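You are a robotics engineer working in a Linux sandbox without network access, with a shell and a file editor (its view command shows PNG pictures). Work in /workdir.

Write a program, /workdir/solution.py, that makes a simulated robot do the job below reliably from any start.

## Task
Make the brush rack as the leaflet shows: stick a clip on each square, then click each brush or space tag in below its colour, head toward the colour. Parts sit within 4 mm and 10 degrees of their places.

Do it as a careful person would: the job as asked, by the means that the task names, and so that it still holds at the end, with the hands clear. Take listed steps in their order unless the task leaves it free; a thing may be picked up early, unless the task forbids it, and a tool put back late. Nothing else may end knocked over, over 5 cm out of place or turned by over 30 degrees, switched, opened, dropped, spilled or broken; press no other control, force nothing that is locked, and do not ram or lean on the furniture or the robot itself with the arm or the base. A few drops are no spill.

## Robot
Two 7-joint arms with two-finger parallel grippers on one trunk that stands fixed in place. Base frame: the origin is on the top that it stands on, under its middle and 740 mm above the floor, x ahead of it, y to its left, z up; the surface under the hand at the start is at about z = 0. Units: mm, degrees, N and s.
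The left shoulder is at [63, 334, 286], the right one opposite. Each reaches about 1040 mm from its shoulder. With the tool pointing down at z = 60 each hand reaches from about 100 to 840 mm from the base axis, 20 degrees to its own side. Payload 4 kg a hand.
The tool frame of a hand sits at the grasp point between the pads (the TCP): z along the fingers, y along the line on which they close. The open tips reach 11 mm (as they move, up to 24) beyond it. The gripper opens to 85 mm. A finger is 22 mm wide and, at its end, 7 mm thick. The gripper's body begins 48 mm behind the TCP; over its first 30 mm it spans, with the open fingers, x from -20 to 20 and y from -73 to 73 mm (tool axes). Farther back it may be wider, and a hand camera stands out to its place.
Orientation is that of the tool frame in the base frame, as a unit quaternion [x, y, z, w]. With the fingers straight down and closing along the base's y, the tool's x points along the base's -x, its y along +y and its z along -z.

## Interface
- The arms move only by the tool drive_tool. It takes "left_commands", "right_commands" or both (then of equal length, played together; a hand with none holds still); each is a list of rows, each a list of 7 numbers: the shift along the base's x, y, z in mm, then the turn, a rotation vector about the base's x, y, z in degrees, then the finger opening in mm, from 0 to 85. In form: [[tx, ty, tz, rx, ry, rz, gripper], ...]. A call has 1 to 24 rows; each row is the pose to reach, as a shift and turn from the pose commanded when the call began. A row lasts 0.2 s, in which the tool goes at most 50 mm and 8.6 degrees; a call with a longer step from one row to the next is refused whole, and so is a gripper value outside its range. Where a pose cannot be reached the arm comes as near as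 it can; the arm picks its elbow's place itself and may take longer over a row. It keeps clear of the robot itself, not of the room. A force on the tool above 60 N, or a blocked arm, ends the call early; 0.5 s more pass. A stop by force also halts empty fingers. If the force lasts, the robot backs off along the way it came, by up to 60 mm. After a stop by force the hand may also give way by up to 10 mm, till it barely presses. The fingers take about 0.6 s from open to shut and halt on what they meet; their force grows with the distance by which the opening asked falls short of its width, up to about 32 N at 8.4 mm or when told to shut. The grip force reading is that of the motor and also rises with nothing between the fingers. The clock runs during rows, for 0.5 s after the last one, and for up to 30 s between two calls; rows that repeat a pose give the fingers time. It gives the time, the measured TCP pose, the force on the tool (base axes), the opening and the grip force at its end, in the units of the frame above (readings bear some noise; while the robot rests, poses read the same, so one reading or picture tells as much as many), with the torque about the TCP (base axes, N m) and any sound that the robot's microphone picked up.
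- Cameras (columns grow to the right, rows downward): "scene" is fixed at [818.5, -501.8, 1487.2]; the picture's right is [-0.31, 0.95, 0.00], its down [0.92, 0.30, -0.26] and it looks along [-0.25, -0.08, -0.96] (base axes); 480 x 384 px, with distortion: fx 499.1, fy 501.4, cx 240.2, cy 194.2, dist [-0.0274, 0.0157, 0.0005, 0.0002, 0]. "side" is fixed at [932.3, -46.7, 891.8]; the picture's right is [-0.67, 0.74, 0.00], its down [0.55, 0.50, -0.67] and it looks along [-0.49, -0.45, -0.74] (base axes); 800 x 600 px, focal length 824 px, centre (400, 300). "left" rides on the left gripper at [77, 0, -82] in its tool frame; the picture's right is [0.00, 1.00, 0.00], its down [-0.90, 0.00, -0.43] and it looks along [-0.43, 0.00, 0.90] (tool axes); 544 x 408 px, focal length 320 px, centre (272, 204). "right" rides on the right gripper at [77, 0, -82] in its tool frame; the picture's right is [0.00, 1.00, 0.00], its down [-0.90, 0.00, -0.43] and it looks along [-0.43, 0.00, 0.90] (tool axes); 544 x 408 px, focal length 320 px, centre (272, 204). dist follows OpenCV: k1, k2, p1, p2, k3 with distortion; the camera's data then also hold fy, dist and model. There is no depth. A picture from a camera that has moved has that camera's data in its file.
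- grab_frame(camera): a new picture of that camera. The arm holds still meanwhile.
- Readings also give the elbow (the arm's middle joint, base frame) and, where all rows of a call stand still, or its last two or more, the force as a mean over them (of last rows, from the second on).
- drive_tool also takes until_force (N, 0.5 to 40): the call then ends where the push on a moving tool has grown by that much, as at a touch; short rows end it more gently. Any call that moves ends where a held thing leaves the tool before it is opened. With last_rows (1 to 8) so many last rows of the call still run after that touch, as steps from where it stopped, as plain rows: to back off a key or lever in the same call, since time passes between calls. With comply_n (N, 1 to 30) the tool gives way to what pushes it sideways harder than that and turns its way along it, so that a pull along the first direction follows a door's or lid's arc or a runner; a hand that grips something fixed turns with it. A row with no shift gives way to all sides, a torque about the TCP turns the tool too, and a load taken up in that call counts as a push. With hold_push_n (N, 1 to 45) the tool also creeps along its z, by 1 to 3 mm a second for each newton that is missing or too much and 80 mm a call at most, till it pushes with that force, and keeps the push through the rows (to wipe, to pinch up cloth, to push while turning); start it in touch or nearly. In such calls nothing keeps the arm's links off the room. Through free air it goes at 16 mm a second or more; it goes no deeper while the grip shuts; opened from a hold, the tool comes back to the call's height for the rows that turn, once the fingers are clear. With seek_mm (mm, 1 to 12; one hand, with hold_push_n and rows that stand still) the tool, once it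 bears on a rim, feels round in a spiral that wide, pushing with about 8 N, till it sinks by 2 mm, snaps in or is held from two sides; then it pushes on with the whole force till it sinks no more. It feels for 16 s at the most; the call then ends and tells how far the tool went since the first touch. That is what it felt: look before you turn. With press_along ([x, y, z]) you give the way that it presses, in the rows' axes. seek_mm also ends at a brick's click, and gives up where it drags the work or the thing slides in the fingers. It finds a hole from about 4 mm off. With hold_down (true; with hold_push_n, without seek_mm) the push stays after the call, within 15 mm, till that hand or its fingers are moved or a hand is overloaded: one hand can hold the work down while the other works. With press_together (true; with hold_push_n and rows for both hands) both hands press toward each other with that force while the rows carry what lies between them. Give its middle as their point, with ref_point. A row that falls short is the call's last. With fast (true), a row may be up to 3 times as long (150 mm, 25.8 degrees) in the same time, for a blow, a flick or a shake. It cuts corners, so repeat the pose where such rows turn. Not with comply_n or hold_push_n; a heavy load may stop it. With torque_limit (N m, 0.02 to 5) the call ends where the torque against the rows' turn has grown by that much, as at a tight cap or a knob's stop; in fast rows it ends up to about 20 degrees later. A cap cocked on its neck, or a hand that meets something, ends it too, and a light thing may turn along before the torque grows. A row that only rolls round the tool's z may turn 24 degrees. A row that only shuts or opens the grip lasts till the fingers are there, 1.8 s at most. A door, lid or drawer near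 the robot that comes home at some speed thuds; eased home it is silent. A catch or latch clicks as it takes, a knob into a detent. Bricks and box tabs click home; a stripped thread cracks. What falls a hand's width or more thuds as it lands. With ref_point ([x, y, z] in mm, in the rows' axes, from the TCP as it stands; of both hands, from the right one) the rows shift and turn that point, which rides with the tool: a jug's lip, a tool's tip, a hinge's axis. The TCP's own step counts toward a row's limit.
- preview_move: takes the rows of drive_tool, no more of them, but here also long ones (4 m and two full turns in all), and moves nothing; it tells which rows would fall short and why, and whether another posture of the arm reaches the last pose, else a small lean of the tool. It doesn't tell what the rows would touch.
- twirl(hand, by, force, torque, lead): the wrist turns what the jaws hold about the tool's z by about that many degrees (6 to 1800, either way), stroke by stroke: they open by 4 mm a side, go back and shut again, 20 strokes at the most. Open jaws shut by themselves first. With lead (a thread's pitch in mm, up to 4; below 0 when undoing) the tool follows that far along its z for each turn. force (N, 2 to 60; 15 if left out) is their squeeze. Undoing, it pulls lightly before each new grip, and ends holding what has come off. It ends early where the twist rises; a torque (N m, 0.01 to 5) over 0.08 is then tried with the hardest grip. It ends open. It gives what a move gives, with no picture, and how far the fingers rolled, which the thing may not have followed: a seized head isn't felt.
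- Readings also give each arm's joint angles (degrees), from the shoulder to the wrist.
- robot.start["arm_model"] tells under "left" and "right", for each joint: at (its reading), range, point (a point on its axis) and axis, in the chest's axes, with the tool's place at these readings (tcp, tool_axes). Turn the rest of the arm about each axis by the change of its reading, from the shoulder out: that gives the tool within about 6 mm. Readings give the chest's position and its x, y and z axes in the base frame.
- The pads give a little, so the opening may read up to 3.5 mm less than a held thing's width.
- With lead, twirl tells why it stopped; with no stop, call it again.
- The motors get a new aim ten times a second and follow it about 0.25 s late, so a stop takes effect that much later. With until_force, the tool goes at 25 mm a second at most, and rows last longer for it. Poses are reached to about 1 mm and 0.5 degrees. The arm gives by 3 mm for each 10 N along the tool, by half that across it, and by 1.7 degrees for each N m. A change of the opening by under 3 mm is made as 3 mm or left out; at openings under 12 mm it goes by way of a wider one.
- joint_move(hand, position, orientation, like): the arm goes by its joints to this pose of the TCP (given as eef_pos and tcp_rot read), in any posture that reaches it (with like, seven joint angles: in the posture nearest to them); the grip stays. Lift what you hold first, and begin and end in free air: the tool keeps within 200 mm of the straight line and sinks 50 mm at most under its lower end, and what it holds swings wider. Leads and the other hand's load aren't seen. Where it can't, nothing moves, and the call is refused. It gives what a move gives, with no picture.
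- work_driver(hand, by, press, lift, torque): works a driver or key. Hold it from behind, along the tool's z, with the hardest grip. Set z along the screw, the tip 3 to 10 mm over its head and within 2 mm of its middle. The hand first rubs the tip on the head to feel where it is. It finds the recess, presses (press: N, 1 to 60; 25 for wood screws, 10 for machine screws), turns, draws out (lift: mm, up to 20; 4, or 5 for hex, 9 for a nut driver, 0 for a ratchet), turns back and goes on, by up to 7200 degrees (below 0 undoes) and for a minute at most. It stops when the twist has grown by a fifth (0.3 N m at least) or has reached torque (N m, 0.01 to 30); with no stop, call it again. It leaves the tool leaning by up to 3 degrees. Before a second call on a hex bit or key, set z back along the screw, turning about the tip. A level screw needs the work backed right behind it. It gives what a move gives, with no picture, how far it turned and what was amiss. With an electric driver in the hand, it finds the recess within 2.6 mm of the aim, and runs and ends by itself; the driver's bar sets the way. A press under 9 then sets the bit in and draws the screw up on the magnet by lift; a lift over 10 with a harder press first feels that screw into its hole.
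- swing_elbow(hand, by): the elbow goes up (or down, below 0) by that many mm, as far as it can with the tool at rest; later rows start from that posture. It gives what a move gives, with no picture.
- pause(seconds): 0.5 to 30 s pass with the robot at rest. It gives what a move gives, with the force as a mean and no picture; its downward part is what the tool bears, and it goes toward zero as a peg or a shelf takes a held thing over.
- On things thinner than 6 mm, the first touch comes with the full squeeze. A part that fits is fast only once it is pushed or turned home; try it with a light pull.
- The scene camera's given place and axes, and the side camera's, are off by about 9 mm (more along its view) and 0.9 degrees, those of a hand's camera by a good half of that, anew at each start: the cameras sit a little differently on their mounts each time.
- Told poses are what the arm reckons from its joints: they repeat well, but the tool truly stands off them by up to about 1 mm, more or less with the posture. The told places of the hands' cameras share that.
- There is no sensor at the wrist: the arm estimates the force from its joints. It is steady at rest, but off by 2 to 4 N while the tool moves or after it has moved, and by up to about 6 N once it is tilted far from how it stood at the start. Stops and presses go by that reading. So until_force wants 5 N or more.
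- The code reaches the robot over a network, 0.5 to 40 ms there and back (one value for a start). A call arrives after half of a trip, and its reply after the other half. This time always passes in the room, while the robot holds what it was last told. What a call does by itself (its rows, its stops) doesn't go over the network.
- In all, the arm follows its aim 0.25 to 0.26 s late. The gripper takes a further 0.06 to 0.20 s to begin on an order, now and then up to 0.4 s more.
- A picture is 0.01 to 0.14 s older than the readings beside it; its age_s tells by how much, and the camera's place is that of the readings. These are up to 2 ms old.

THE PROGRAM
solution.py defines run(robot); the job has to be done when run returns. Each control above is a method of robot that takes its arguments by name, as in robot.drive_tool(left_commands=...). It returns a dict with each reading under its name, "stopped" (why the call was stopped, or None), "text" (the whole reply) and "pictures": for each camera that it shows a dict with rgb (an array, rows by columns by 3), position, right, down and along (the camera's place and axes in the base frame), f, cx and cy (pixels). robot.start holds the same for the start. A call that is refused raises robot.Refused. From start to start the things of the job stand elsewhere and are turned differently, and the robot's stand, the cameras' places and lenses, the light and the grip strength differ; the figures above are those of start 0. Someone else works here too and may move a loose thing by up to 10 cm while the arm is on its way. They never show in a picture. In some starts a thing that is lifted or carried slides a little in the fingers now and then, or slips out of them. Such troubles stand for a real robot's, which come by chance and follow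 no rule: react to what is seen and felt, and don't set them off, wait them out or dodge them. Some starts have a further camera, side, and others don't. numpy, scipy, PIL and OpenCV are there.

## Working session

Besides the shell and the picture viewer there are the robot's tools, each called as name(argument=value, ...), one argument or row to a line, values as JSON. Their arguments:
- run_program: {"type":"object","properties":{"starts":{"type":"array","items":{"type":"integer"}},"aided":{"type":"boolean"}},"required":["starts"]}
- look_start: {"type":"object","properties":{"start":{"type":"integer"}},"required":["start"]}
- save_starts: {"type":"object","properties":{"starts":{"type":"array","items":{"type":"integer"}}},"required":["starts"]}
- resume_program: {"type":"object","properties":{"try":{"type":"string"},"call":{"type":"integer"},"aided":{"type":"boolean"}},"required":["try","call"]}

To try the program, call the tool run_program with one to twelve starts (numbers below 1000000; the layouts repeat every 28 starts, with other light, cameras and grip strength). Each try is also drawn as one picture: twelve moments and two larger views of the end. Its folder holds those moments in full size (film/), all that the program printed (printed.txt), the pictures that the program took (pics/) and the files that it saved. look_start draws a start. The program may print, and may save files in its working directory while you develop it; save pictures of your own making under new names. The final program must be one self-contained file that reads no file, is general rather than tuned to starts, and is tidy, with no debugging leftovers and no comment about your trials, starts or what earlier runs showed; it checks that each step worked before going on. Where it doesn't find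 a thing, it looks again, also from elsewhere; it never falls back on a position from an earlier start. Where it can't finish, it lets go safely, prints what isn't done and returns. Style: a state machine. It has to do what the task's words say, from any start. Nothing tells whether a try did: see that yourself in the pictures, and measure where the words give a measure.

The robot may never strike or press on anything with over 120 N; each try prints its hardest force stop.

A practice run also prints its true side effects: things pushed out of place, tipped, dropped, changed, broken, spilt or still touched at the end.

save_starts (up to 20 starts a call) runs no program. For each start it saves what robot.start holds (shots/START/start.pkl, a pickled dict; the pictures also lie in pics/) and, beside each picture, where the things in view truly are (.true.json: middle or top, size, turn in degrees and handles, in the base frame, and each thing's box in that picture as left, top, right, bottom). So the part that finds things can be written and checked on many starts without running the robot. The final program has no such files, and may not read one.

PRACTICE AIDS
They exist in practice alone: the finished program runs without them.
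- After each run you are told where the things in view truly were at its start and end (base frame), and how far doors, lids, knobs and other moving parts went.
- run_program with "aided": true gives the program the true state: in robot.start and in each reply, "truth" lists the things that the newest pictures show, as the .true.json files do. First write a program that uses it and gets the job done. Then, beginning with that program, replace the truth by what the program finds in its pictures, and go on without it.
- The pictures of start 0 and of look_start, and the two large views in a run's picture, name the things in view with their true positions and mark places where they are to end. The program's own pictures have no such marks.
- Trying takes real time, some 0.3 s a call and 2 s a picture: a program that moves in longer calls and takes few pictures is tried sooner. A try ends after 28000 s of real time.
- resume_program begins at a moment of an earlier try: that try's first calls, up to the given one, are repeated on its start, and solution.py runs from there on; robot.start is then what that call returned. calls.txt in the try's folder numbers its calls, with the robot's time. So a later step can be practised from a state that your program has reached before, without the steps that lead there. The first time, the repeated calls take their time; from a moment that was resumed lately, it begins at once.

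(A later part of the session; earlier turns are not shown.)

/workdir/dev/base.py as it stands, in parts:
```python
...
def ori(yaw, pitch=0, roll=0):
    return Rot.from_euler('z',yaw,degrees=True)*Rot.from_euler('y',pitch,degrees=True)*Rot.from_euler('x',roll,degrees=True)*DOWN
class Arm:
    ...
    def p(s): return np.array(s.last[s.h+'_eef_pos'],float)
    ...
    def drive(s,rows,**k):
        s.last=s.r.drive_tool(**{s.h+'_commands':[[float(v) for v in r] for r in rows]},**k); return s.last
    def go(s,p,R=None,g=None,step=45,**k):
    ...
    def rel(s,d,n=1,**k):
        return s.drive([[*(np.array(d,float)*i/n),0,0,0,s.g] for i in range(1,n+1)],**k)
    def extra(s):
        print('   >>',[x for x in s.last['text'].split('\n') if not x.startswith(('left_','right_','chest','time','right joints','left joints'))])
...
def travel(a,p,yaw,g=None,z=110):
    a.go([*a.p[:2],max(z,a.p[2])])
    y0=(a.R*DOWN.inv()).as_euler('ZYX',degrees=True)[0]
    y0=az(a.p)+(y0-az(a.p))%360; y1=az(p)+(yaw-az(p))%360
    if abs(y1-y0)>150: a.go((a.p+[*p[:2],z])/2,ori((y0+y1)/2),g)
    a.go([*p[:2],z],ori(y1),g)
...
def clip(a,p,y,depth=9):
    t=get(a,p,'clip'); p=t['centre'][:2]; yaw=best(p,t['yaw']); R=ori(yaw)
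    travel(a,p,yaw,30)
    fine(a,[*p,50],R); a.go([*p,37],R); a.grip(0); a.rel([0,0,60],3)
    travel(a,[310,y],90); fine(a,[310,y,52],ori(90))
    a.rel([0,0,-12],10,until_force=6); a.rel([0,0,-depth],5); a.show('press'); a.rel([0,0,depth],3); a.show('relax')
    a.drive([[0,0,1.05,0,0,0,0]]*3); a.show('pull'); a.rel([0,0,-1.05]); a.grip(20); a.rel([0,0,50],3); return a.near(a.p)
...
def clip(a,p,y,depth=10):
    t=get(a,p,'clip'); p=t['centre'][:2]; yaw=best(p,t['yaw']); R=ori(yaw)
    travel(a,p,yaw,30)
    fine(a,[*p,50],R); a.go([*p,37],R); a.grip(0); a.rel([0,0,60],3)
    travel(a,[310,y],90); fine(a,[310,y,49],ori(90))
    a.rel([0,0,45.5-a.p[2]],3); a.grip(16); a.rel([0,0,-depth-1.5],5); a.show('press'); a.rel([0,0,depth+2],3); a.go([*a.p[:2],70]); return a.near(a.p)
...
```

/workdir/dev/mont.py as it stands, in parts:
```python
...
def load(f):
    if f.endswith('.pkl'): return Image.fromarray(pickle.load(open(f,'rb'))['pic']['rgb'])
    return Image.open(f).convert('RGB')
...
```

```bash
cd /workdir && ls && ls dev runs && cat dev/base.py && cat dev/geo.py dev/truth.py dev/pr.sh dev/mont.py
```

```text
dev
pics
runs
shots
solution.py
start0
dev:
base.py
geo.py
m.png
m1.png
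meas.py
mont.py
pr.sh
scenes0.png
scenes1.png
truth.py

runs:
002_start1
004_start0
005_start0
006_start0
007_start0
008_start0
009_start0
010_start0
011_start0
012_start0
013_start0
014_start0
015_start0
016_start0
import pickle, time
import numpy as np, cv2
from scipy.spatial.transform import Rotation as Rot
DOWN = Rot.from_quat([0,1,0,0])
def ori(yaw, pitch=0, roll=0):
    return Rot.from_euler('z',yaw,degrees=True)*Rot.from_euler('y',pitch,degrees=True)*Rot.from_euler('x',roll,degrees=True)*DOWN
class Arm:
    def __init__(s, robot, hand='right'):
        s.r=robot; s.h=hand; s.last=robot.start; s.g=min(85,s.last[hand+'_gripper_width']); s.n=0; s.log=[]
    @property
    def p(s): return np.array(s.last[s.h+'_eef_pos'],float)
    @property
    def R(s): return Rot.from_quat(s.last[s.h+'_tcp_rot'])
    def show(s,tag=''):
        l=s.last;h=s.h
        print(tag,'t',l['time_s'],'p',l[h+'_eef_pos'],'e',np.round((s.R*DOWN.inv()).as_euler('ZYX',degrees=True),1).tolist(),'F',l[h+'_contact_force'],'T',l[h+'_wrist_torque'],'w',l[h+'_gripper_width'],'gf',l[h+'_grip_force'],'q',l[h+'_joint angles'],'stop',l['stopped'],[x for x in l['text'].split('\n') if 'sound' in x.lower()])
    def drive(s,rows,**k):
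        s.last=s.r.drive_tool(**{s.h+'_commands':[[float(v) for v in r] for r in rows]},**k); return s.last
    def go(s,p,R=None,g=None,step=45,**k):
        if g is not None: s.g=g
        R=s.R if R is None else R
        while True:
            d=np.array(p,float)-s.p; rv=(R*s.R.inv()).as_rotvec(degrees=True)
            n=max(1,int(np.ceil(max(np.linalg.norm(d)/step,np.linalg.norm(rv)/8))))
            m=min(n,24)
            s.drive([[*(d*i/n),*(rv*i/n),s.g] for i in range(1,m+1)],**k)
            if m==n or s.last['stopped']: return s.last
    def snap(s,name,cam=None):
        cam=cam or s.h
        r=s.r.grab_frame(camera=cam)
        pic=r['pictures'][cam]
        pickle.dump(dict(pic=pic,truth=r.get('truth'),p=s.p,q=s.R.as_quat(),w=s.last[s.h+'_gripper_width']),open(name+'.pkl','wb'))
        return pic
    def aim(s,pt,R,dist):
        "put camera axis through pt at dist"
        cam=np.array(pt)-R.apply([-0.4307,0,0.9025])*dist
        return cam-R.apply([77,0,-82])
    def fine(s,p,R=None,g=None,n=2):
        s.go(p,R,g)
        for i in range(n):
            if np.linalg.norm(s.p-p)<0.3: break
            s.go(p,R)
    def grip(s,g,n=2):
        s.g=g; return s.drive([[0,0,0,0,0,0,g]]*n)
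    def rel(s,d,n=1,**k):
        return s.drive([[*(np.array(d,float)*i/n),0,0,0,s.g] for i in range(1,n+1)],**k)
    def extra(s):
        print('   >>',[x for x in s.last['text'].split('\n') if not x.startswith(('left_','right_','chest','time','right joints','left joints'))])
    def near(s,p,name=''):
        T=[t for t in s.last['truth'] if name in t['name']]
        t=min(T,key=lambda t:np.linalg.norm(np.array(t['centre'][:2])-p[:2])); print('   truth',t['name'],t['centre'],t['yaw'],t['tilt'],t['foot_top_z']); return t
def get(a,p,name):
    T=[t for t in a.last['truth'] if name in t['name']]
    return min(T,key=lambda t:np.linalg.norm(np.array(t['centre'][:2])-np.array(p[:2])))
def state(a,p,name):
    return [(t['centre'],t['yaw'],t['tilt'],t['foot_top_z']) for t in (get(a,p,name),get(a,p,'clip'),get(a,p,'frame'))]
def bondtest(a,p,name='ink',half=74.5):
    t=get(a,p,name); x,y,_=t['centre']
    a.go([*a.p[:2],90]); a.go([x+half+17,y,90],ori(90),0); a.go([x+half+17,y,44],ori(90))
    print('TEST before',state(a,p,name))
    a.rel([-14,0,0],10); print('TEST after ',state(a,p,name),a.last['right_contact_force']); a.extra()
    a.rel([5,0,0]); a.rel([0,0,45],2)
def az(p): return np.degrees(np.arctan2(p[1]+334,p[0]-63))
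def travel(a,p,yaw,g=None,z=110):
    a.go([*a.p[:2],max(z,a.p[2])])
    y0=(a.R*DOWN.inv()).as_euler('ZYX',degrees=True)[0]
    y0=az(a.p)+(y0-az(a.p))%360; y1=az(p)+(yaw-az(p))%360
    if abs(y1-y0)>150: a.go((a.p+[*p[:2],z])/2,ori((y0+y1)/2),g)
    a.go([*p[:2],z],ori(y1),g)
def best(p,yaw): return min([yaw,yaw+180],key=lambda y:abs((y-az(p))%360-180))
def fine(a,p,R):
    for i in range(6):
        a.go(p,R)
        if np.linalg.norm((a.p-p)[:2])<.35: break
        p=np.array(p)+[0,0,1.2 if i%2==0 else -1.2]
def clip(a,p,y,depth=9):
    t=get(a,p,'clip'); p=t['centre'][:2]; yaw=best(p,t['yaw']); R=ori(yaw)
    travel(a,p,yaw,30)
    fine(a,[*p,50],R); a.go([*p,37],R); a.grip(0); a.rel([0,0,60],3)
    travel(a,[310,y],90); fine(a,[310,y,52],ori(90))
    a.rel([0,0,-12],10,until_force=6); a.rel([0,0,-depth],5); a.show('press'); a.rel([0,0,depth],3); a.show('relax')
    a.drive([[0,0,1.05,0,0,0,0]]*3); a.show('pull'); a.rel([0,0,-1.05]); a.grip(20); a.rel([0,0,50],3); return a.near(a.p)
def lay(a,p,name,y):
    t=get(a,p,name); ax=np.array([-np.sin(np.radians(t['yaw'])),np.cos(np.radians(t['yaw']))])
    gy,cy=(-30,17.7) if name=='ink' else (-21,13)
    p=np.array(t['centre'][:2])+ax*gy
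    yaw=best(p,t['yaw']+90); fy=180+yaw-t['yaw']-90
    travel(a,p,yaw,40); a.go([*p,33.5],ori(yaw)); a.grip(0); a.show('grip'); a.rel([0,0,70],4)
    c=get(a,[310,y],'clip')['centre']
    q=np.array([c[0]+cy-gy,c[1],58]); travel(a,q,fy); fine(a,q,ori(fy)); a.near(a.p,name); a.snap('above_%d'%y)
    a.rel([0,0,44.3-a.p[2]],6); a.show('laid'); a.extra(); a.grip(30); a.rel([0,0,50],3); print(state(a,c,name)); a.snap('laid_%d'%y)
def clip(a,p,y,depth=10):
    t=get(a,p,'clip'); p=t['centre'][:2]; yaw=best(p,t['yaw']); R=ori(yaw)
    travel(a,p,yaw,30)
    fine(a,[*p,50],R); a.go([*p,37],R); a.grip(0); a.rel([0,0,60],3)
    travel(a,[310,y],90); fine(a,[310,y,49],ori(90))
    a.rel([0,0,45.5-a.p[2]],3); a.grip(16); a.rel([0,0,-depth-1.5],5); a.show('press'); a.rel([0,0,depth+2],3); a.go([*a.p[:2],70]); return a.near(a.p)
def press(a,y,name,dx,g,ztouch,depth,n=10,yaw=90):
    c=get(a,[310,y],'clip')['centre']
    print('PRESS',y,name,dx,g,depth)
    travel(a,[c[0]+dx,c[1]],yaw,g,z=85); fine(a,[c[0]+dx,c[1],68 if name=='ink' else 58],ori(yaw)); a.snap('pre%d'%a.n); a.n+=1
    a.rel([0,0,ztouch+3-a.p[2]],3); a.show('above')
    a.rel([0,0,-3-depth],n); a.show('press'); a.extra(); print(state(a,c,name))
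    a.rel([0,0,depth+3],4); a.extra(); a.go([*a.p[:2],80]); a.extra()
    bondtest(a,c,name,74.5 if name=='ink' else 43)
Y=[-807.5+45*i for i in range(8)]
import numpy as np,pickle,cv2
def L(f): return pickle.load(open(f,'rb'))['pic']
def ray(c,u,v):
    d=c['along']+c['right']*(u-c['cx'])/c['f']+c['down']*(v-c['cy'])/c.get('fy',c['f']); return d/np.linalg.norm(d)
def onz(c,u,v,z):
    d=ray(c,u,v); return c['position']+d*(z-c['position'][2])/d[2]
def tri(obs):
    A=np.zeros((3,3));b=np.zeros(3)
    for c,u,v in obs:
        d=ray(c,u,v);M=np.eye(3)-np.outer(d,d);A+=M;b+=M@c['position']
    return np.linalg.solve(A,b)
def proj(c,P):
    d=np.asarray(P,float)-c['position'];z=d@c['along']
    return np.stack([c['cx']+c['f']*(d@c['right'])/z,c['cy']+c.get('fy',c['f'])*(d@c['down'])/z],-1)
def plane(c,o,ex,ey,w,h,s):
    X,Y=np.meshgrid((np.arange(int(w*s))+.5)/s-w/2,(np.arange(int(h*s))+.5)/s-h/2)
    P=np.asarray(o)+X[...,None]*np.asarray(ex)+Y[...,None]*np.asarray(ey)
    uv=proj(c,P).astype(np.float32)-0.5
    return cv2.remap(c['rgb'],uv[...,0],uv[...,1],cv2.INTER_CUBIC)
import json,glob,pickle,numpy as np
def things(s):
    out=[]
    for f in glob.glob(f'/workdir/shots/{s}/pics/*.true.json'):
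        for t in json.load(open(f))['things']:
            if not any(o['name']==t['name'] and o.get('centre')==t.get('centre') for o in out): out.append(t)
    return out
if __name__=='__main__':
    from collections import Counter
    for s in range(28):
        T=things(s); d=pickle.load(open(f'/workdir/shots/{s}/start.pkl','rb'))
        print(s,dict(Counter(t['name'] for t in T)),list(d['pictures']),d['left_eef_pos'],d['right_eef_pos'],d['chest position'])
        for t in T:
            if 'frame' in t['name']: print('    ',t['centre'],t['yaw'],t['size'])
grep -v '>> \[\]' $1/printed.txt | grep -v '>> \["stopped in row [0-9]* (right hand): the force on the tool changed by as much as was asked; the commanded pose now lies on the row.s line, as far along as the tool got"\]' | sed 's/ q \[[^]]*\]//; s/truth adhesive brush//; s/stopped in row.*as was asked.*got/TOUCH/; s/stop None \[\]//' | cut -c1-220
import sys,pickle
from PIL import Image, ImageDraw
def load(f):
    if f.endswith('.pkl'): return Image.fromarray(pickle.load(open(f,'rb'))['pic']['rgb'])
    return Image.open(f).convert('RGB')
def mont(fs,out,cols=3,sc=1):
    ims=[load(f) if isinstance(f,str) else Image.fromarray(f) for f in fs]
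    ims=[i.resize((int(i.width*sc),int(i.height*sc)),Image.LANCZOS) for i in ims]
    w=max(i.width for i in ims);h=max(i.height for i in ims)
    W=Image.new('RGB',(w*cols,h*((len(ims)+cols-1)//cols)))
    for k,i in enumerate(ims):
        if isinstance(fs[k],str): ImageDraw.Draw(i).text((2,2),fs[k].split('/')[-1],fill=(255,255,0))
        W.paste(i,((k%cols)*w,(k//cols)*h))
    W.save(out)
if __name__=='__main__':
    mont(sys.argv[3:],'/workdir/dev/m.png',int(sys.argv[1]),float(sys.argv[2]))
```

```bash
cd /workdir && diff dev/base.py solution.py | head -120; ls runs/015_start0 runs/015_start0/pics | head -80; tail -30 runs/015_start0/calls.txt
```

```text
106a107,129
> def st(a):
>     c=get(a,[310,-800],'clip'); f=get(a,a.p,'frame'); return c['centre'],c['yaw'],c['tilt'],f['centre'][:2]
> def run(robot):
>     a=Arm(robot); a.g=0
>     b=Arm(robot,'left')
>     a.go([310,-807.5,70],ori(90))
>     b.last=a.last; b.go([450,-200,220],ori(270),0); b.go([400,-470,80],ori(270),0); b.show(); b.rel([0,0,-45],20,until_force=6); b.rel([0,0,-18],5); b.show('left')
>     a.last=b.last
>     for k,(depth,z,dy,x0) in enumerate([(8,43,0,20),(8,46,0,14),(8,52,0,14),(8,43,18,20),(16,43,0,20),(16,52,0,14),(4,46,0,14),(3,46,0,14),(2,46,0,14)]):
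>         y=-807.5
>         print('==',depth,z,dy)
>         a.go([310,y,60],ori(90)); fine(a,[310,y,49],ori(90))
>         a.rel([0,0,45.5-a.p[2]],3); a.grip(16)
>         a.rel([0,0,-depth-1.7],5); a.show('press'); a.extra()
>         a.rel([0,0,depth+2],3); a.go([*a.p[:2],65]); c=st(a)[0]
>         a.go([c[0]+x0+3,c[1]+dy,65],ori(90),0); a.grip(0); a.go([c[0]+x0+1,c[1]+dy,z],ori(90),0); F0=np.array(a.last['right_contact_force']); s0=st(a)
>         for i in range(24):
>             a.drive([[-.4,1.0*(-1)**i,0,0,0,0,0]]*2); F=np.round(a.last['right_contact_force']-F0,1); s=st(a)
>             if abs(F[0])>1 or s!=s0: print('   ',i,F,a.p,s); a.extra()
>             if abs(s[0][0]-c[0])>1 or abs(s[1]-s0[1])>2: break
>         c,yaw=st(a)[:2]
>         a.go([a.p[0]+3,a.p[1],65]); a.go([c[0],c[1],65],ori(yaw+180),25);a.grip(25); a.go([c[0],c[1],45.7]); a.grip(0); a.rel([0,0,20],3)
>     print(' '*3000)
runs/015_start0:
above_-627.pkl
above_-672.pkl
above_-762.pkl
above_-807.pkl
calls.txt
film
film.png
laid_-627.pkl
laid_-672.pkl
laid_-762.pkl
laid_-807.pkl
pics
pre0.pkl
pre1.pkl
pre2.pkl
pre3.pkl
printed.txt
solution.py

runs/015_start0/pics:
000_left.json
000_left.png
000_right.json
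000_right.png
000_scene.json
000_scene.png
000_side.json
000_side.png
106_right.json
106_right.png
111_right.json
111_right.png
123_right.json
123_right.png
128_right.json
128_right.png
141_right.json
141_right.png
145_right.json
145_right.png
161_right.json
161_right.png
166_right.json
166_right.png
177_right.json
177_right.png
198_right.json
198_right.png
214_right.json
214_right.png
233_right.json
233_right.png
182 213.6 s drive_tool
183 214.3 s drive_tool
184 214.3 s grab_frame
185 215.4 s drive_tool
186 217.9 s drive_tool
187 219.2 s drive_tool
188 220.1 s drive_tool
189 220.8 s drive_tool
190 221.7 s drive_tool
191 222.6 s drive_tool
192 225.1 s drive_tool
193 225.8 s drive_tool
194 226.7 s drive_tool
195 227.4 s drive_tool
196 228.7 s drive_tool
197 229.4 s drive_tool
198 230.1 s drive_tool
199 230.8 s drive_tool
200 231.5 s drive_tool
201 231.5 s grab_frame
202 232.6 s drive_tool
203 235.1 s drive_tool
204 236.4 s drive_tool
205 237.2 s drive_tool
206 237.8 s drive_tool
207 239.6 s drive_tool
208 241.3 s drive_tool
209 243.8 s drive_tool
210 244.5 s drive_tool
211 245.5 s drive_tool
```

View /workdir/start0/pics/000_side.png

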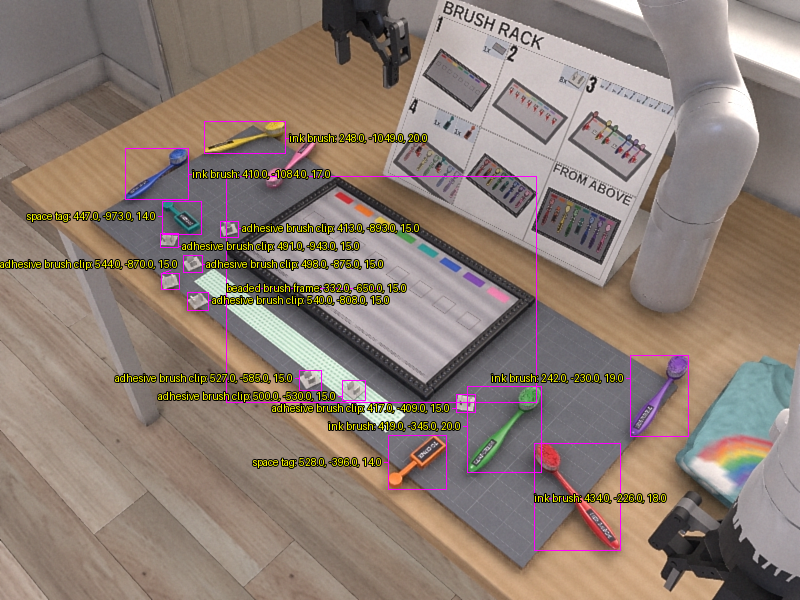

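```bash
cd /workdir && ls runs/004_start0 runs/005_start0 runs/006_start0 runs/009_start0 runs/012_start0 | tr '\n' ' '; python3 -c "
import json
d=json.load(open('shots/0/pics/000_side.true.json'))
print(json.dumps(d)[:5000])
"
```

```text
runs/004_start0: brush_0.pkl brush_1.pkl calls.txt clip_-13.pkl clip_-58.pkl clip_32.pkl clip_h.pkl film film.png frame_a.pkl frame_b.pkl frame_top.pkl leaf_a.pkl leaf_b.pkl leaf_c.pkl pics printed.txt solution.py tag_0.pkl tag_1.pkl  runs/005_start0: brush_low.pkl brush_side.pkl brush_top.pkl calls.txt clip_end.pkl clip_side.pkl clip_top.pkl film film.png frame180.pkl leaf4.pkl leaf5.pkl leaf6.pkl pics printed.txt solution.py tag_side.pkl tag_top.pkl  runs/006_start0: above.pkl calls.txt film film.png grip.pkl held0.pkl held1.pkl held2.pkl lift.pkl pics placed.pkl pre.pkl pressed.pkl printed.txt solution.py  runs/009_start0: above.pkl above_l.pkl calls.txt d04.pkl d09.pkl d14.pkl d19.pkl end.pkl end_l.pkl film film.png lift.pkl pics pre.pkl printed.txt solution.py  runs/012_start0: above_-627.pkl above_-672.pkl above_-762.pkl above_-807.pkl calls.txt film film.png laid_-627.pkl laid_-672.pkl laid_-762.pkl laid_-807.pkl pics printed.txt solution.py {"time_s": 0.0, "things": [{"name": "beaded brush frame", "centre": [332.0, -650.0, 15.0], "size": [406.0, 238.0, 14.0], "yaw": 90.0, "tilt": 0, "foot_top_z": [8.0, 22.0], "box": [226, 176, 536, 402]}, {"name": "adhesive brush clip", "centre": [491.0, -943.0, 15.0], "size": [22.0, 22.0, 14.0], "yaw": 127.0, "tilt": 0, "foot_top_z": [8.0, 22.0], "box": [160, 233, 178, 247]}, {"name": "adhesive brush clip", "centre": [413.0, -893.0, 15.0], "size": [22.0, 22.0, 14.0], "yaw": -115.0, "tilt": 0, "foot_top_z": [8.0, 22.0], "box": [220, 221, 238, 237]}, {"name": "adhesive brush clip", "centre": [527.0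, -585.0, 15.0], "size": [22.0, 22.0, 14.0], "yaw": 73.0, "tilt": 0, "foot_top_z": [8.0, 22.0], "box": [299, 370, 321, 390]}, {"name": "adhesive brush clip", "centre": [540.0, -808.0, 15.0], "size": [22.0, 22.0, 14.0], "yaw": 171.0, "tilt": 0, "foot_top_z": [8.0, 22.0], "box": [187, 292, 208, 310]}, {"name": "adhesive brush clip", "centre": [544.0, -870.0, 15.0], "size": [22.0, 22.0, 14.0], "yaw": 155.0, "tilt": 0, "foot_top_z": [8.0, 22.0], "box": [161, 273, 179, 289]}, {"name": "adhesive brush clip", "centre": [498.0, -875.0, 15.0], "size": [22.0, 22.0, 14.0], "yaw": -105.0, "tilt": 0, "foot_top_z": [8.0, 22.0], "box": [183, 255, 202, 272]}, {"name": "adhesive brush clip", "centre": [500.0, -530.0, 15.0], "size": [22.0, 22.0, 14.0], "yaw": 90.0, "tilt": 0, "foot_top_z": [8.0, 22.0], "box": [342, 380, 365, 400]}, {"name": "adhesive brush clip", "centre": [417.0, -409.0, 15.0], "size": [22.0, 22.0, 14.0], "yaw": -58.0, "tilt": 0, "foot_top_z": [8.0, 22.0], "box": [456, 394, 475, 412]}, {"name": "ink brush", "centre": [434.0, -226.0, 18.0], "size": [23.0, 149.0, 24.0], "yaw": 164.0, "tilt": 2, "foot_top_z": [3.0, 33.0], "box": [534, 443, 620, 550]}, {"name": "space tag", "centre": [528.0, -396.0, 14.0], "size": [22.0, 86.0, 11.0], "yaw": -94.0, "tilt": 0, "foot_top_z": [8.0, 19.0], "box": [388, 435, 446, 489]}, {"name": "ink brush", "centre": [248.0, -1049.0, 20.0], "size": [23.0, 149.0, 24.0], "yaw": 69.0, "tilt": 1, "foot_top_z": [7.0, 32.0], "box": [204, 121, 285, 153]}, {"name": "ink brush", "centre": [419.0, -345.0, 20.0], "size": [23.0, 149.0, 24.0], "yaw": 94.0, "tilt": 0, "foot_top_z": [8.0, 32.0], "box": [467, 386, 541, 472]}, {"name": "space tag", "centre": [447.0, -973.0, 14.0], "size": [22.0, 86.0, 11.0], "yaw": 176.0, "tilt": 0, "foot_top_z": [8.0, 19.0], "box":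 [162, 201, 201, 234]}, {"name": "ink brush", "centre": [410.0, -1084.0, 17.0], "size": [23.0, 149.0, 24.0], "yaw": 104.0, "tilt": 5, "foot_top_z": [-1.0, 35.0], "box": [125, 148, 188, 199]}, {"name": "ink brush", "centre": [242.0, -230.0, 19.0], "size": [23.0, 149.0, 24.0], "yaw": 96.0, "tilt": 7, "foot_top_z": [3.0, 34.0], "box": [630, 355, 688, 436]}]}
```

```bash
cd /workdir && python3 dev/mont.py 3 1 runs/005_start0/{clip_end,clip_side,clip_top,brush_low,brush_side,brush_top,tag_side,tag_top,frame180}.pkl && cp dev/m.png dev/m1.png && python3 dev/mont.py 3 1 runs/006_start0/{pre,grip,held0,above,placed}.pkl runs/015_start0/{above_-672,laid_-672,pre1,pre2}.pkl
```

```text
(no output)
```

View /workdir/dev/m1.png

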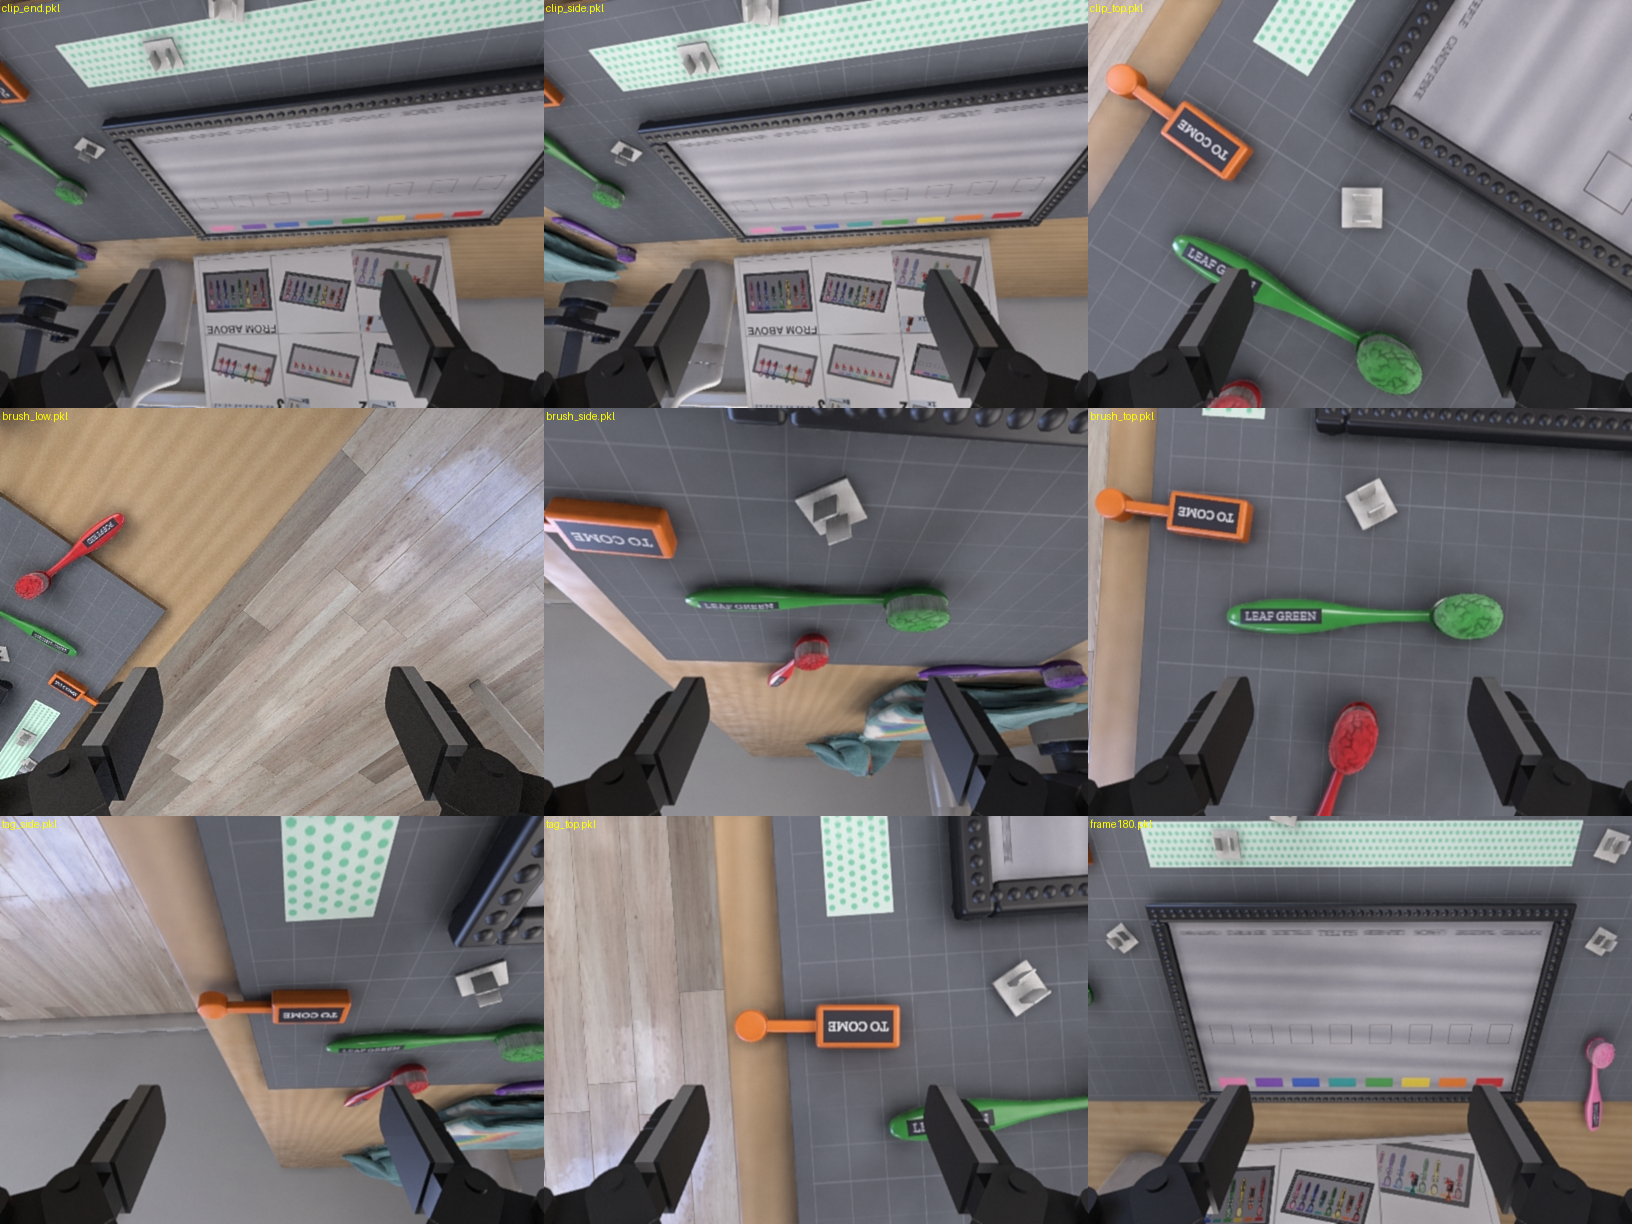

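View /workdir/dev/m.png

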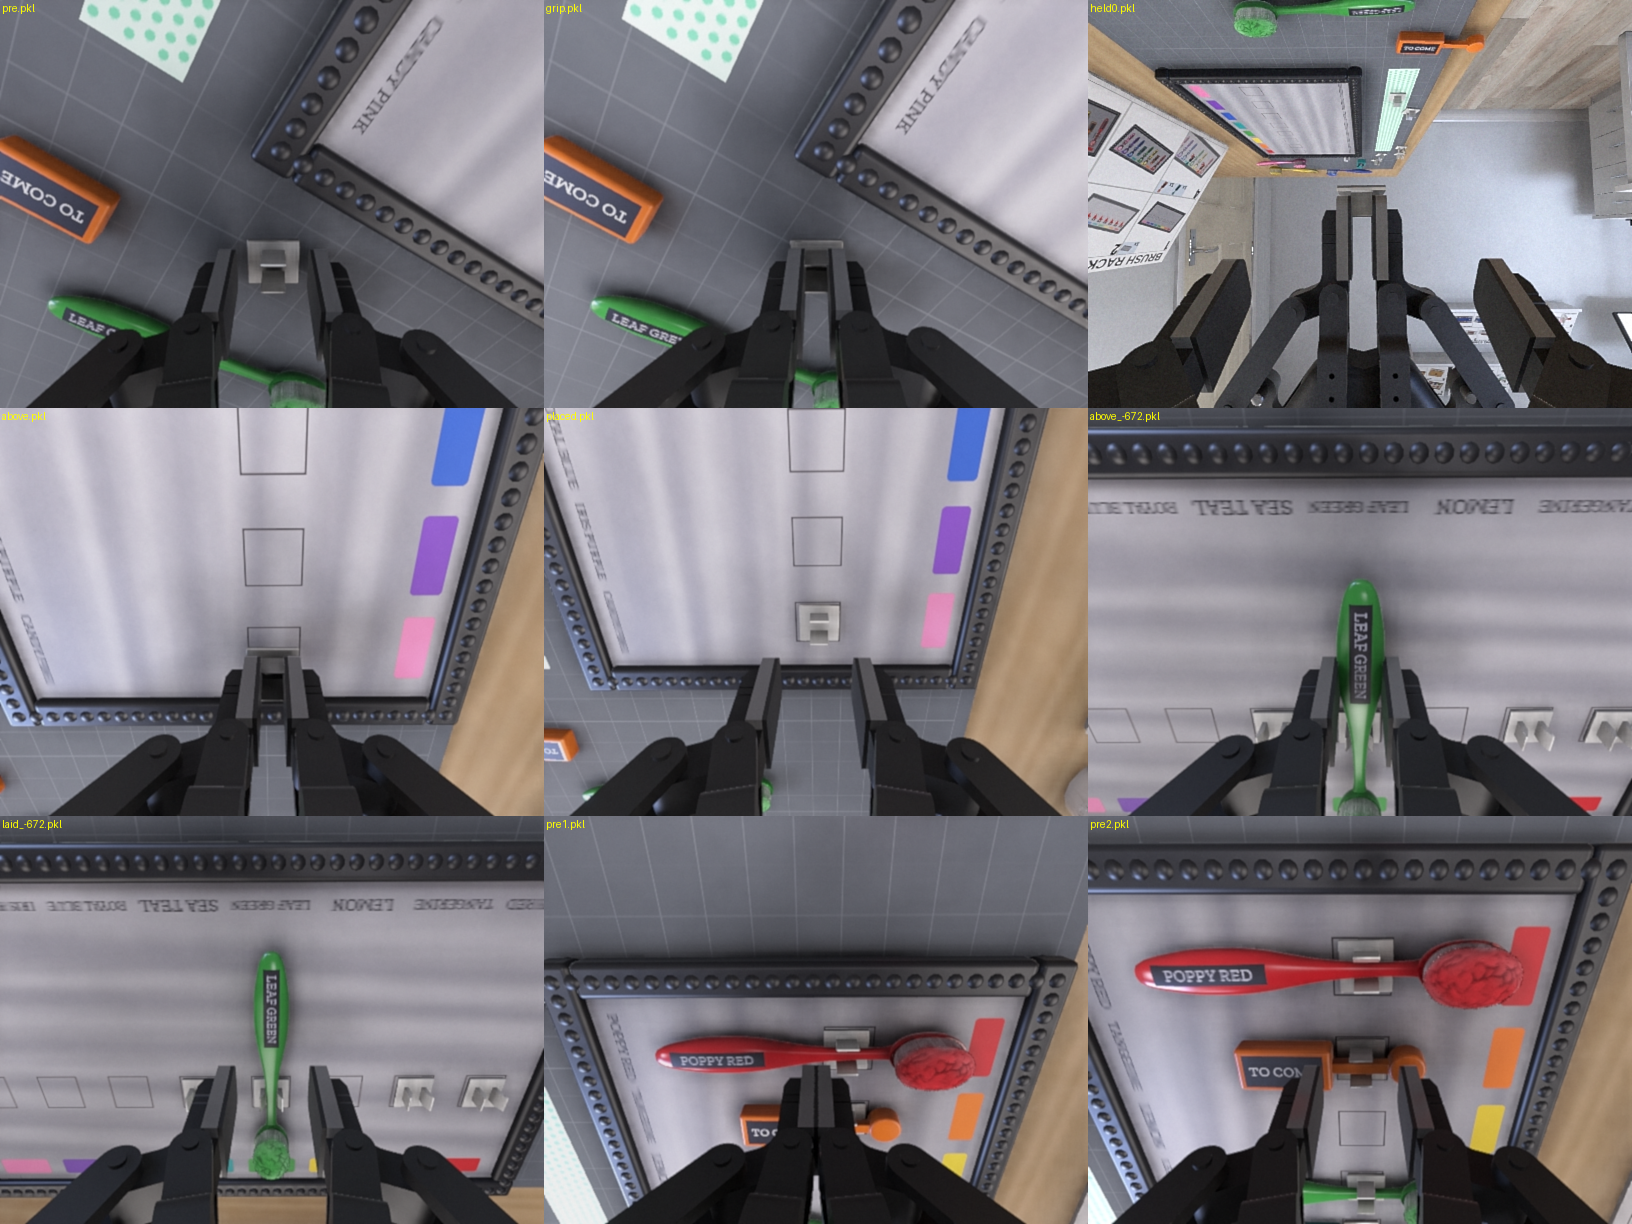

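```bash
cd /workdir && cat >> dev/base.py <<'EOF'
def relstate(a):
    T=a.last['truth']; f=[t for t in T if 'frame' in t['name']][0]
    th=np.radians(f['yaw']-90); M=np.array([[np.cos(th),np.sin(th)],[-np.sin(th),np.cos(th)]])
    out=[]
    for t in T:
        d=M@(np.array(t['centre'][:2])-f['centre'][:2])
        if t is not f and abs(d[0])<110 and abs(d[1])<200: out.append((round((d[1]+157.5)/45),t['name'].split()[-1],round(d[0],1),round((d[1]+180)%45-22.5,1),t['centre'][2],t['yaw']-f['yaw'],t['tilt']))
    print('frame',f['centre'],f['yaw'])
    for o in sorted(out): print('    ',*o)
    return f
def shove(a,v=70):
    a.go([*a.p[:2],110]); a.r.grab_frame(camera='scene'); f=relstate(a); x,y,_=f['centre']
    travel(a,[x+119+60,y],90,0); a.go([x+119+60,y,37],ori(90))
    a.drive([[-v,0,0,0,0,0,0]]*2,fast=True); a.extra(); a.rel([10,0,0]); a.go([*a.p[:2],110]); a.go([*a.p[:2],112]);  relstate(a)
EOF
cat dev/base.py > solution.py; cat >> solution.py <<'EOF'
def run(robot):
    a=Arm(robot)
    C=[t['centre'] for t in a.last['truth'] if 'clip' in t['name']]
    C.sort(key=lambda c:c[1])
    for c,y,d in zip(C,Y,[-1,0.5,1,2,3,5,8,14]): clip(a,c,y,d)
    shove(a)
    print(' '*3000)
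EOF
```

```text
(no output)
```

run_program(
  starts=[0],
  aided=true,
)

```text
start 0: the program ran to its end; ended at 177 s after 156 calls; force stops 0; side effects: none; picture: runs/017_start0/film.png
truly, at the start (base frame, mm): beaded brush frame middle [332.0, -650.0, 15.0], turned 90.0 degrees; adhesive brush clip middle [491.0, -943.0, 15.0], turned 127.0 degrees; adhesive brush clip middle [413.0, -893.0, 15.0], turned -115.0 degrees; adhesive brush clip middle [527.0, -585.0, 15.0], turned 73.0 degrees; adhesive brush clip middle [540.0, -808.0, 15.0], turned 171.0 degrees; adhesive brush clip middle [544.0, -870.0, 15.0], turned 155.0 degrees; adhesive brush clip middle [498.0, -875.0, 15.0], turned -105.0 degrees; adhesive brush clip middle [500.0, -530.0, 15.0], turned 90.0 degrees; adhesive brush clip middle [417.0, -409.0, 15.0], turned -58.0 degrees; ink brush middle [434.0, -226.0, 18.0], turned 164.0 degrees; space tag middle [528.0, -396.0, 14.0], turned -94.0 degrees; ink brush middle [248.0, -1049.0, 20.0], turned 69.0 degrees; ink brush middle [419.0, -345.0, 20.0], turned 94.0 degrees; space tag middle [447.0, -973.0, 14.0], turned 176.0 degrees; ink brush middle [410.0, -1084.0, 17.0], turned 104.0 degrees; ink brush middle [242.0, -230.0, 19.0], turned 96.0 degrees
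truly, at the end (base frame, mm): beaded brush frame middle [315.0, -649.0, 15.0], turned 91.0 degrees; adhesive brush clip middle [491.0, -943.0, 15.0], turned 127.0 degrees; adhesive brush clip middle [296.0, -763.0, 24.0], turned -89.0 degrees; adhesive brush clip middle [293.0, -582.0, 24.0], turned 91.0 degrees; adhesive brush clip middle [293.0, -628.0, 24.0], turned 91.0 degrees; adhesive brush clip middle [293.0, -672.0, 24.0], turned 91.0 degrees; adhesive brush clip middle [294.0, -717.0, 24.0], turned -89.0 degrees; adhesive brush clip middle [293.0, -537.0, 24.0], turned 90.0 degrees; adhesive brush clip middle [291.0, -493.0, 24.0], turned -89.0 degrees; ink brush middle [434.0, -226.0, 18.0], turned 164.0 degrees; space tag middle [528.0, -396.0, 14.0], turned -94.0 degrees; ink brush middle [247.0, -1050.0, 19.0], turned 69.0 degrees; ink brush middle [418.0, -345.0, 20.0], turned 94.0 degrees; space tag middle [447.0, -973.0, 14.0], turned 176.0 degrees; ink brush middle [410.0, -1084.0, 17.0], turned 104.0 degrees; ink brush middle [242.0, -230.0, 19.0], turned 96.0 degrees
```

```bash
cd /workdir && sh dev/pr.sh runs/017_start0
```

```text
press t 26.1 p [310.2, -807.8, 44.9] e [90.1, 0.1, 0.2] F [-1.2, -0.2, 0.1] T [0.17, -0.22, -0.05] w 16.1 gf 0.0 
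    clip [413.0, -893.0, 15.0] -115.0 0 [8.0, 22.0]
press t 46.9 p [311.1, -762.9, 44.0] e [90.0, 0.2, -0.1] F [-0.9, -0.3, 0.7] T [0.1, -0.17, -0.01] w 16.4 gf 0.1 
    clip [311.0, -764.0, 24.0] -90.0 0 [17.0, 31.0]
press t 63.6 p [310.1, -717.2, 43.8] e [90.0, 0.0, 0.2] F [-1.6, -0.2, 0.9] T [0.1, -0.3, 0.1] w 16.4 gf 0.0 
    clip [310.0, -717.0, 24.0] -90.0 0 [17.0, 31.0]
press t 87.1 p [310.6, -672.6, 43.5] e [90.2, -0.2, 0.2] F [-2.2, 0.3, 4.6] T [0.08, -0.1, -0.05] w 16.4 gf 0.0 
    clip [310.0, -672.0, 24.0] 90.0 0 [17.0, 31.0]
press t 106.8 p [310.3, -628.1, 43.5] e [90.4, -0.1, -0.2] F [-2.6, 1.4, 7.6] T [-0.01, -0.21, 0.03] w 16.4 gf 1.0 
    clip [310.0, -628.0, 24.0] 90.0 0 [17.0, 31.0]
press t 128.0 p [310.8, -583.0, 43.5] e [90.3, 0.0, -0.2] F [-3.3, 1.2, 13.2] T [0.13, -0.13, 0.08] w 16.4 gf 0.7 
    clip [311.0, -583.0, 24.0] 90.0 0 [17.0, 31.0]
press t 145.3 p [311.3, -538.1, 43.2] e [89.7, -0.2, 0.0] F [-1.8, 3.1, 18.5] T [0.0, -0.2, 0.07] w 16.4 gf 0.7 
    clip [311.0, -538.0, 24.0] 90.0 0 [17.0, 31.0]
press t 167.1 p [311.0, -492.3, 42.7] e [89.9, 0.1, -0.1] F [-6.7, 1.2, 41.4] T [-0.02, -0.12, 0.09] w 20.8 gf 8.9 
    clip [310.0, -493.0, 24.0] -90.0 0 [17.0, 31.0]
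frame [332.0, -650.0, 15.0] 90.0
     1 clip -21.0 -1.5 24.0 -180.0 0
     2 clip -22.0 0.5 24.0 -180.0 0
     3 clip -22.0 0.5 24.0 0.0 0
     4 clip -22.0 -0.5 24.0 0.0 0
     5 clip -21.0 -0.5 24.0 0.0 0
     6 clip -21.0 -0.5 24.0 0.0 0
     7 clip -22.0 -0.5 24.0 -180.0 0
frame [315.0, -649.0, 15.0] 91.0
     1 clip -21.0 -1.2 24.0 -180.0 0
     2 clip -22.2 -0.1 24.0 -180.0 0
     3 clip -22.4 -0.1 24.0 0.0 0
     4 clip -21.6 -1.1 24.0 0.0 0
     5 clip -20.8 -0.1 24.0 0.0 0
     6 clip -20.0 -0.1 24.0 -1.0 0
     7 clip -21.3 -1.1 24.0 -180.0 0
                                                                                                                                                                                                                            
```

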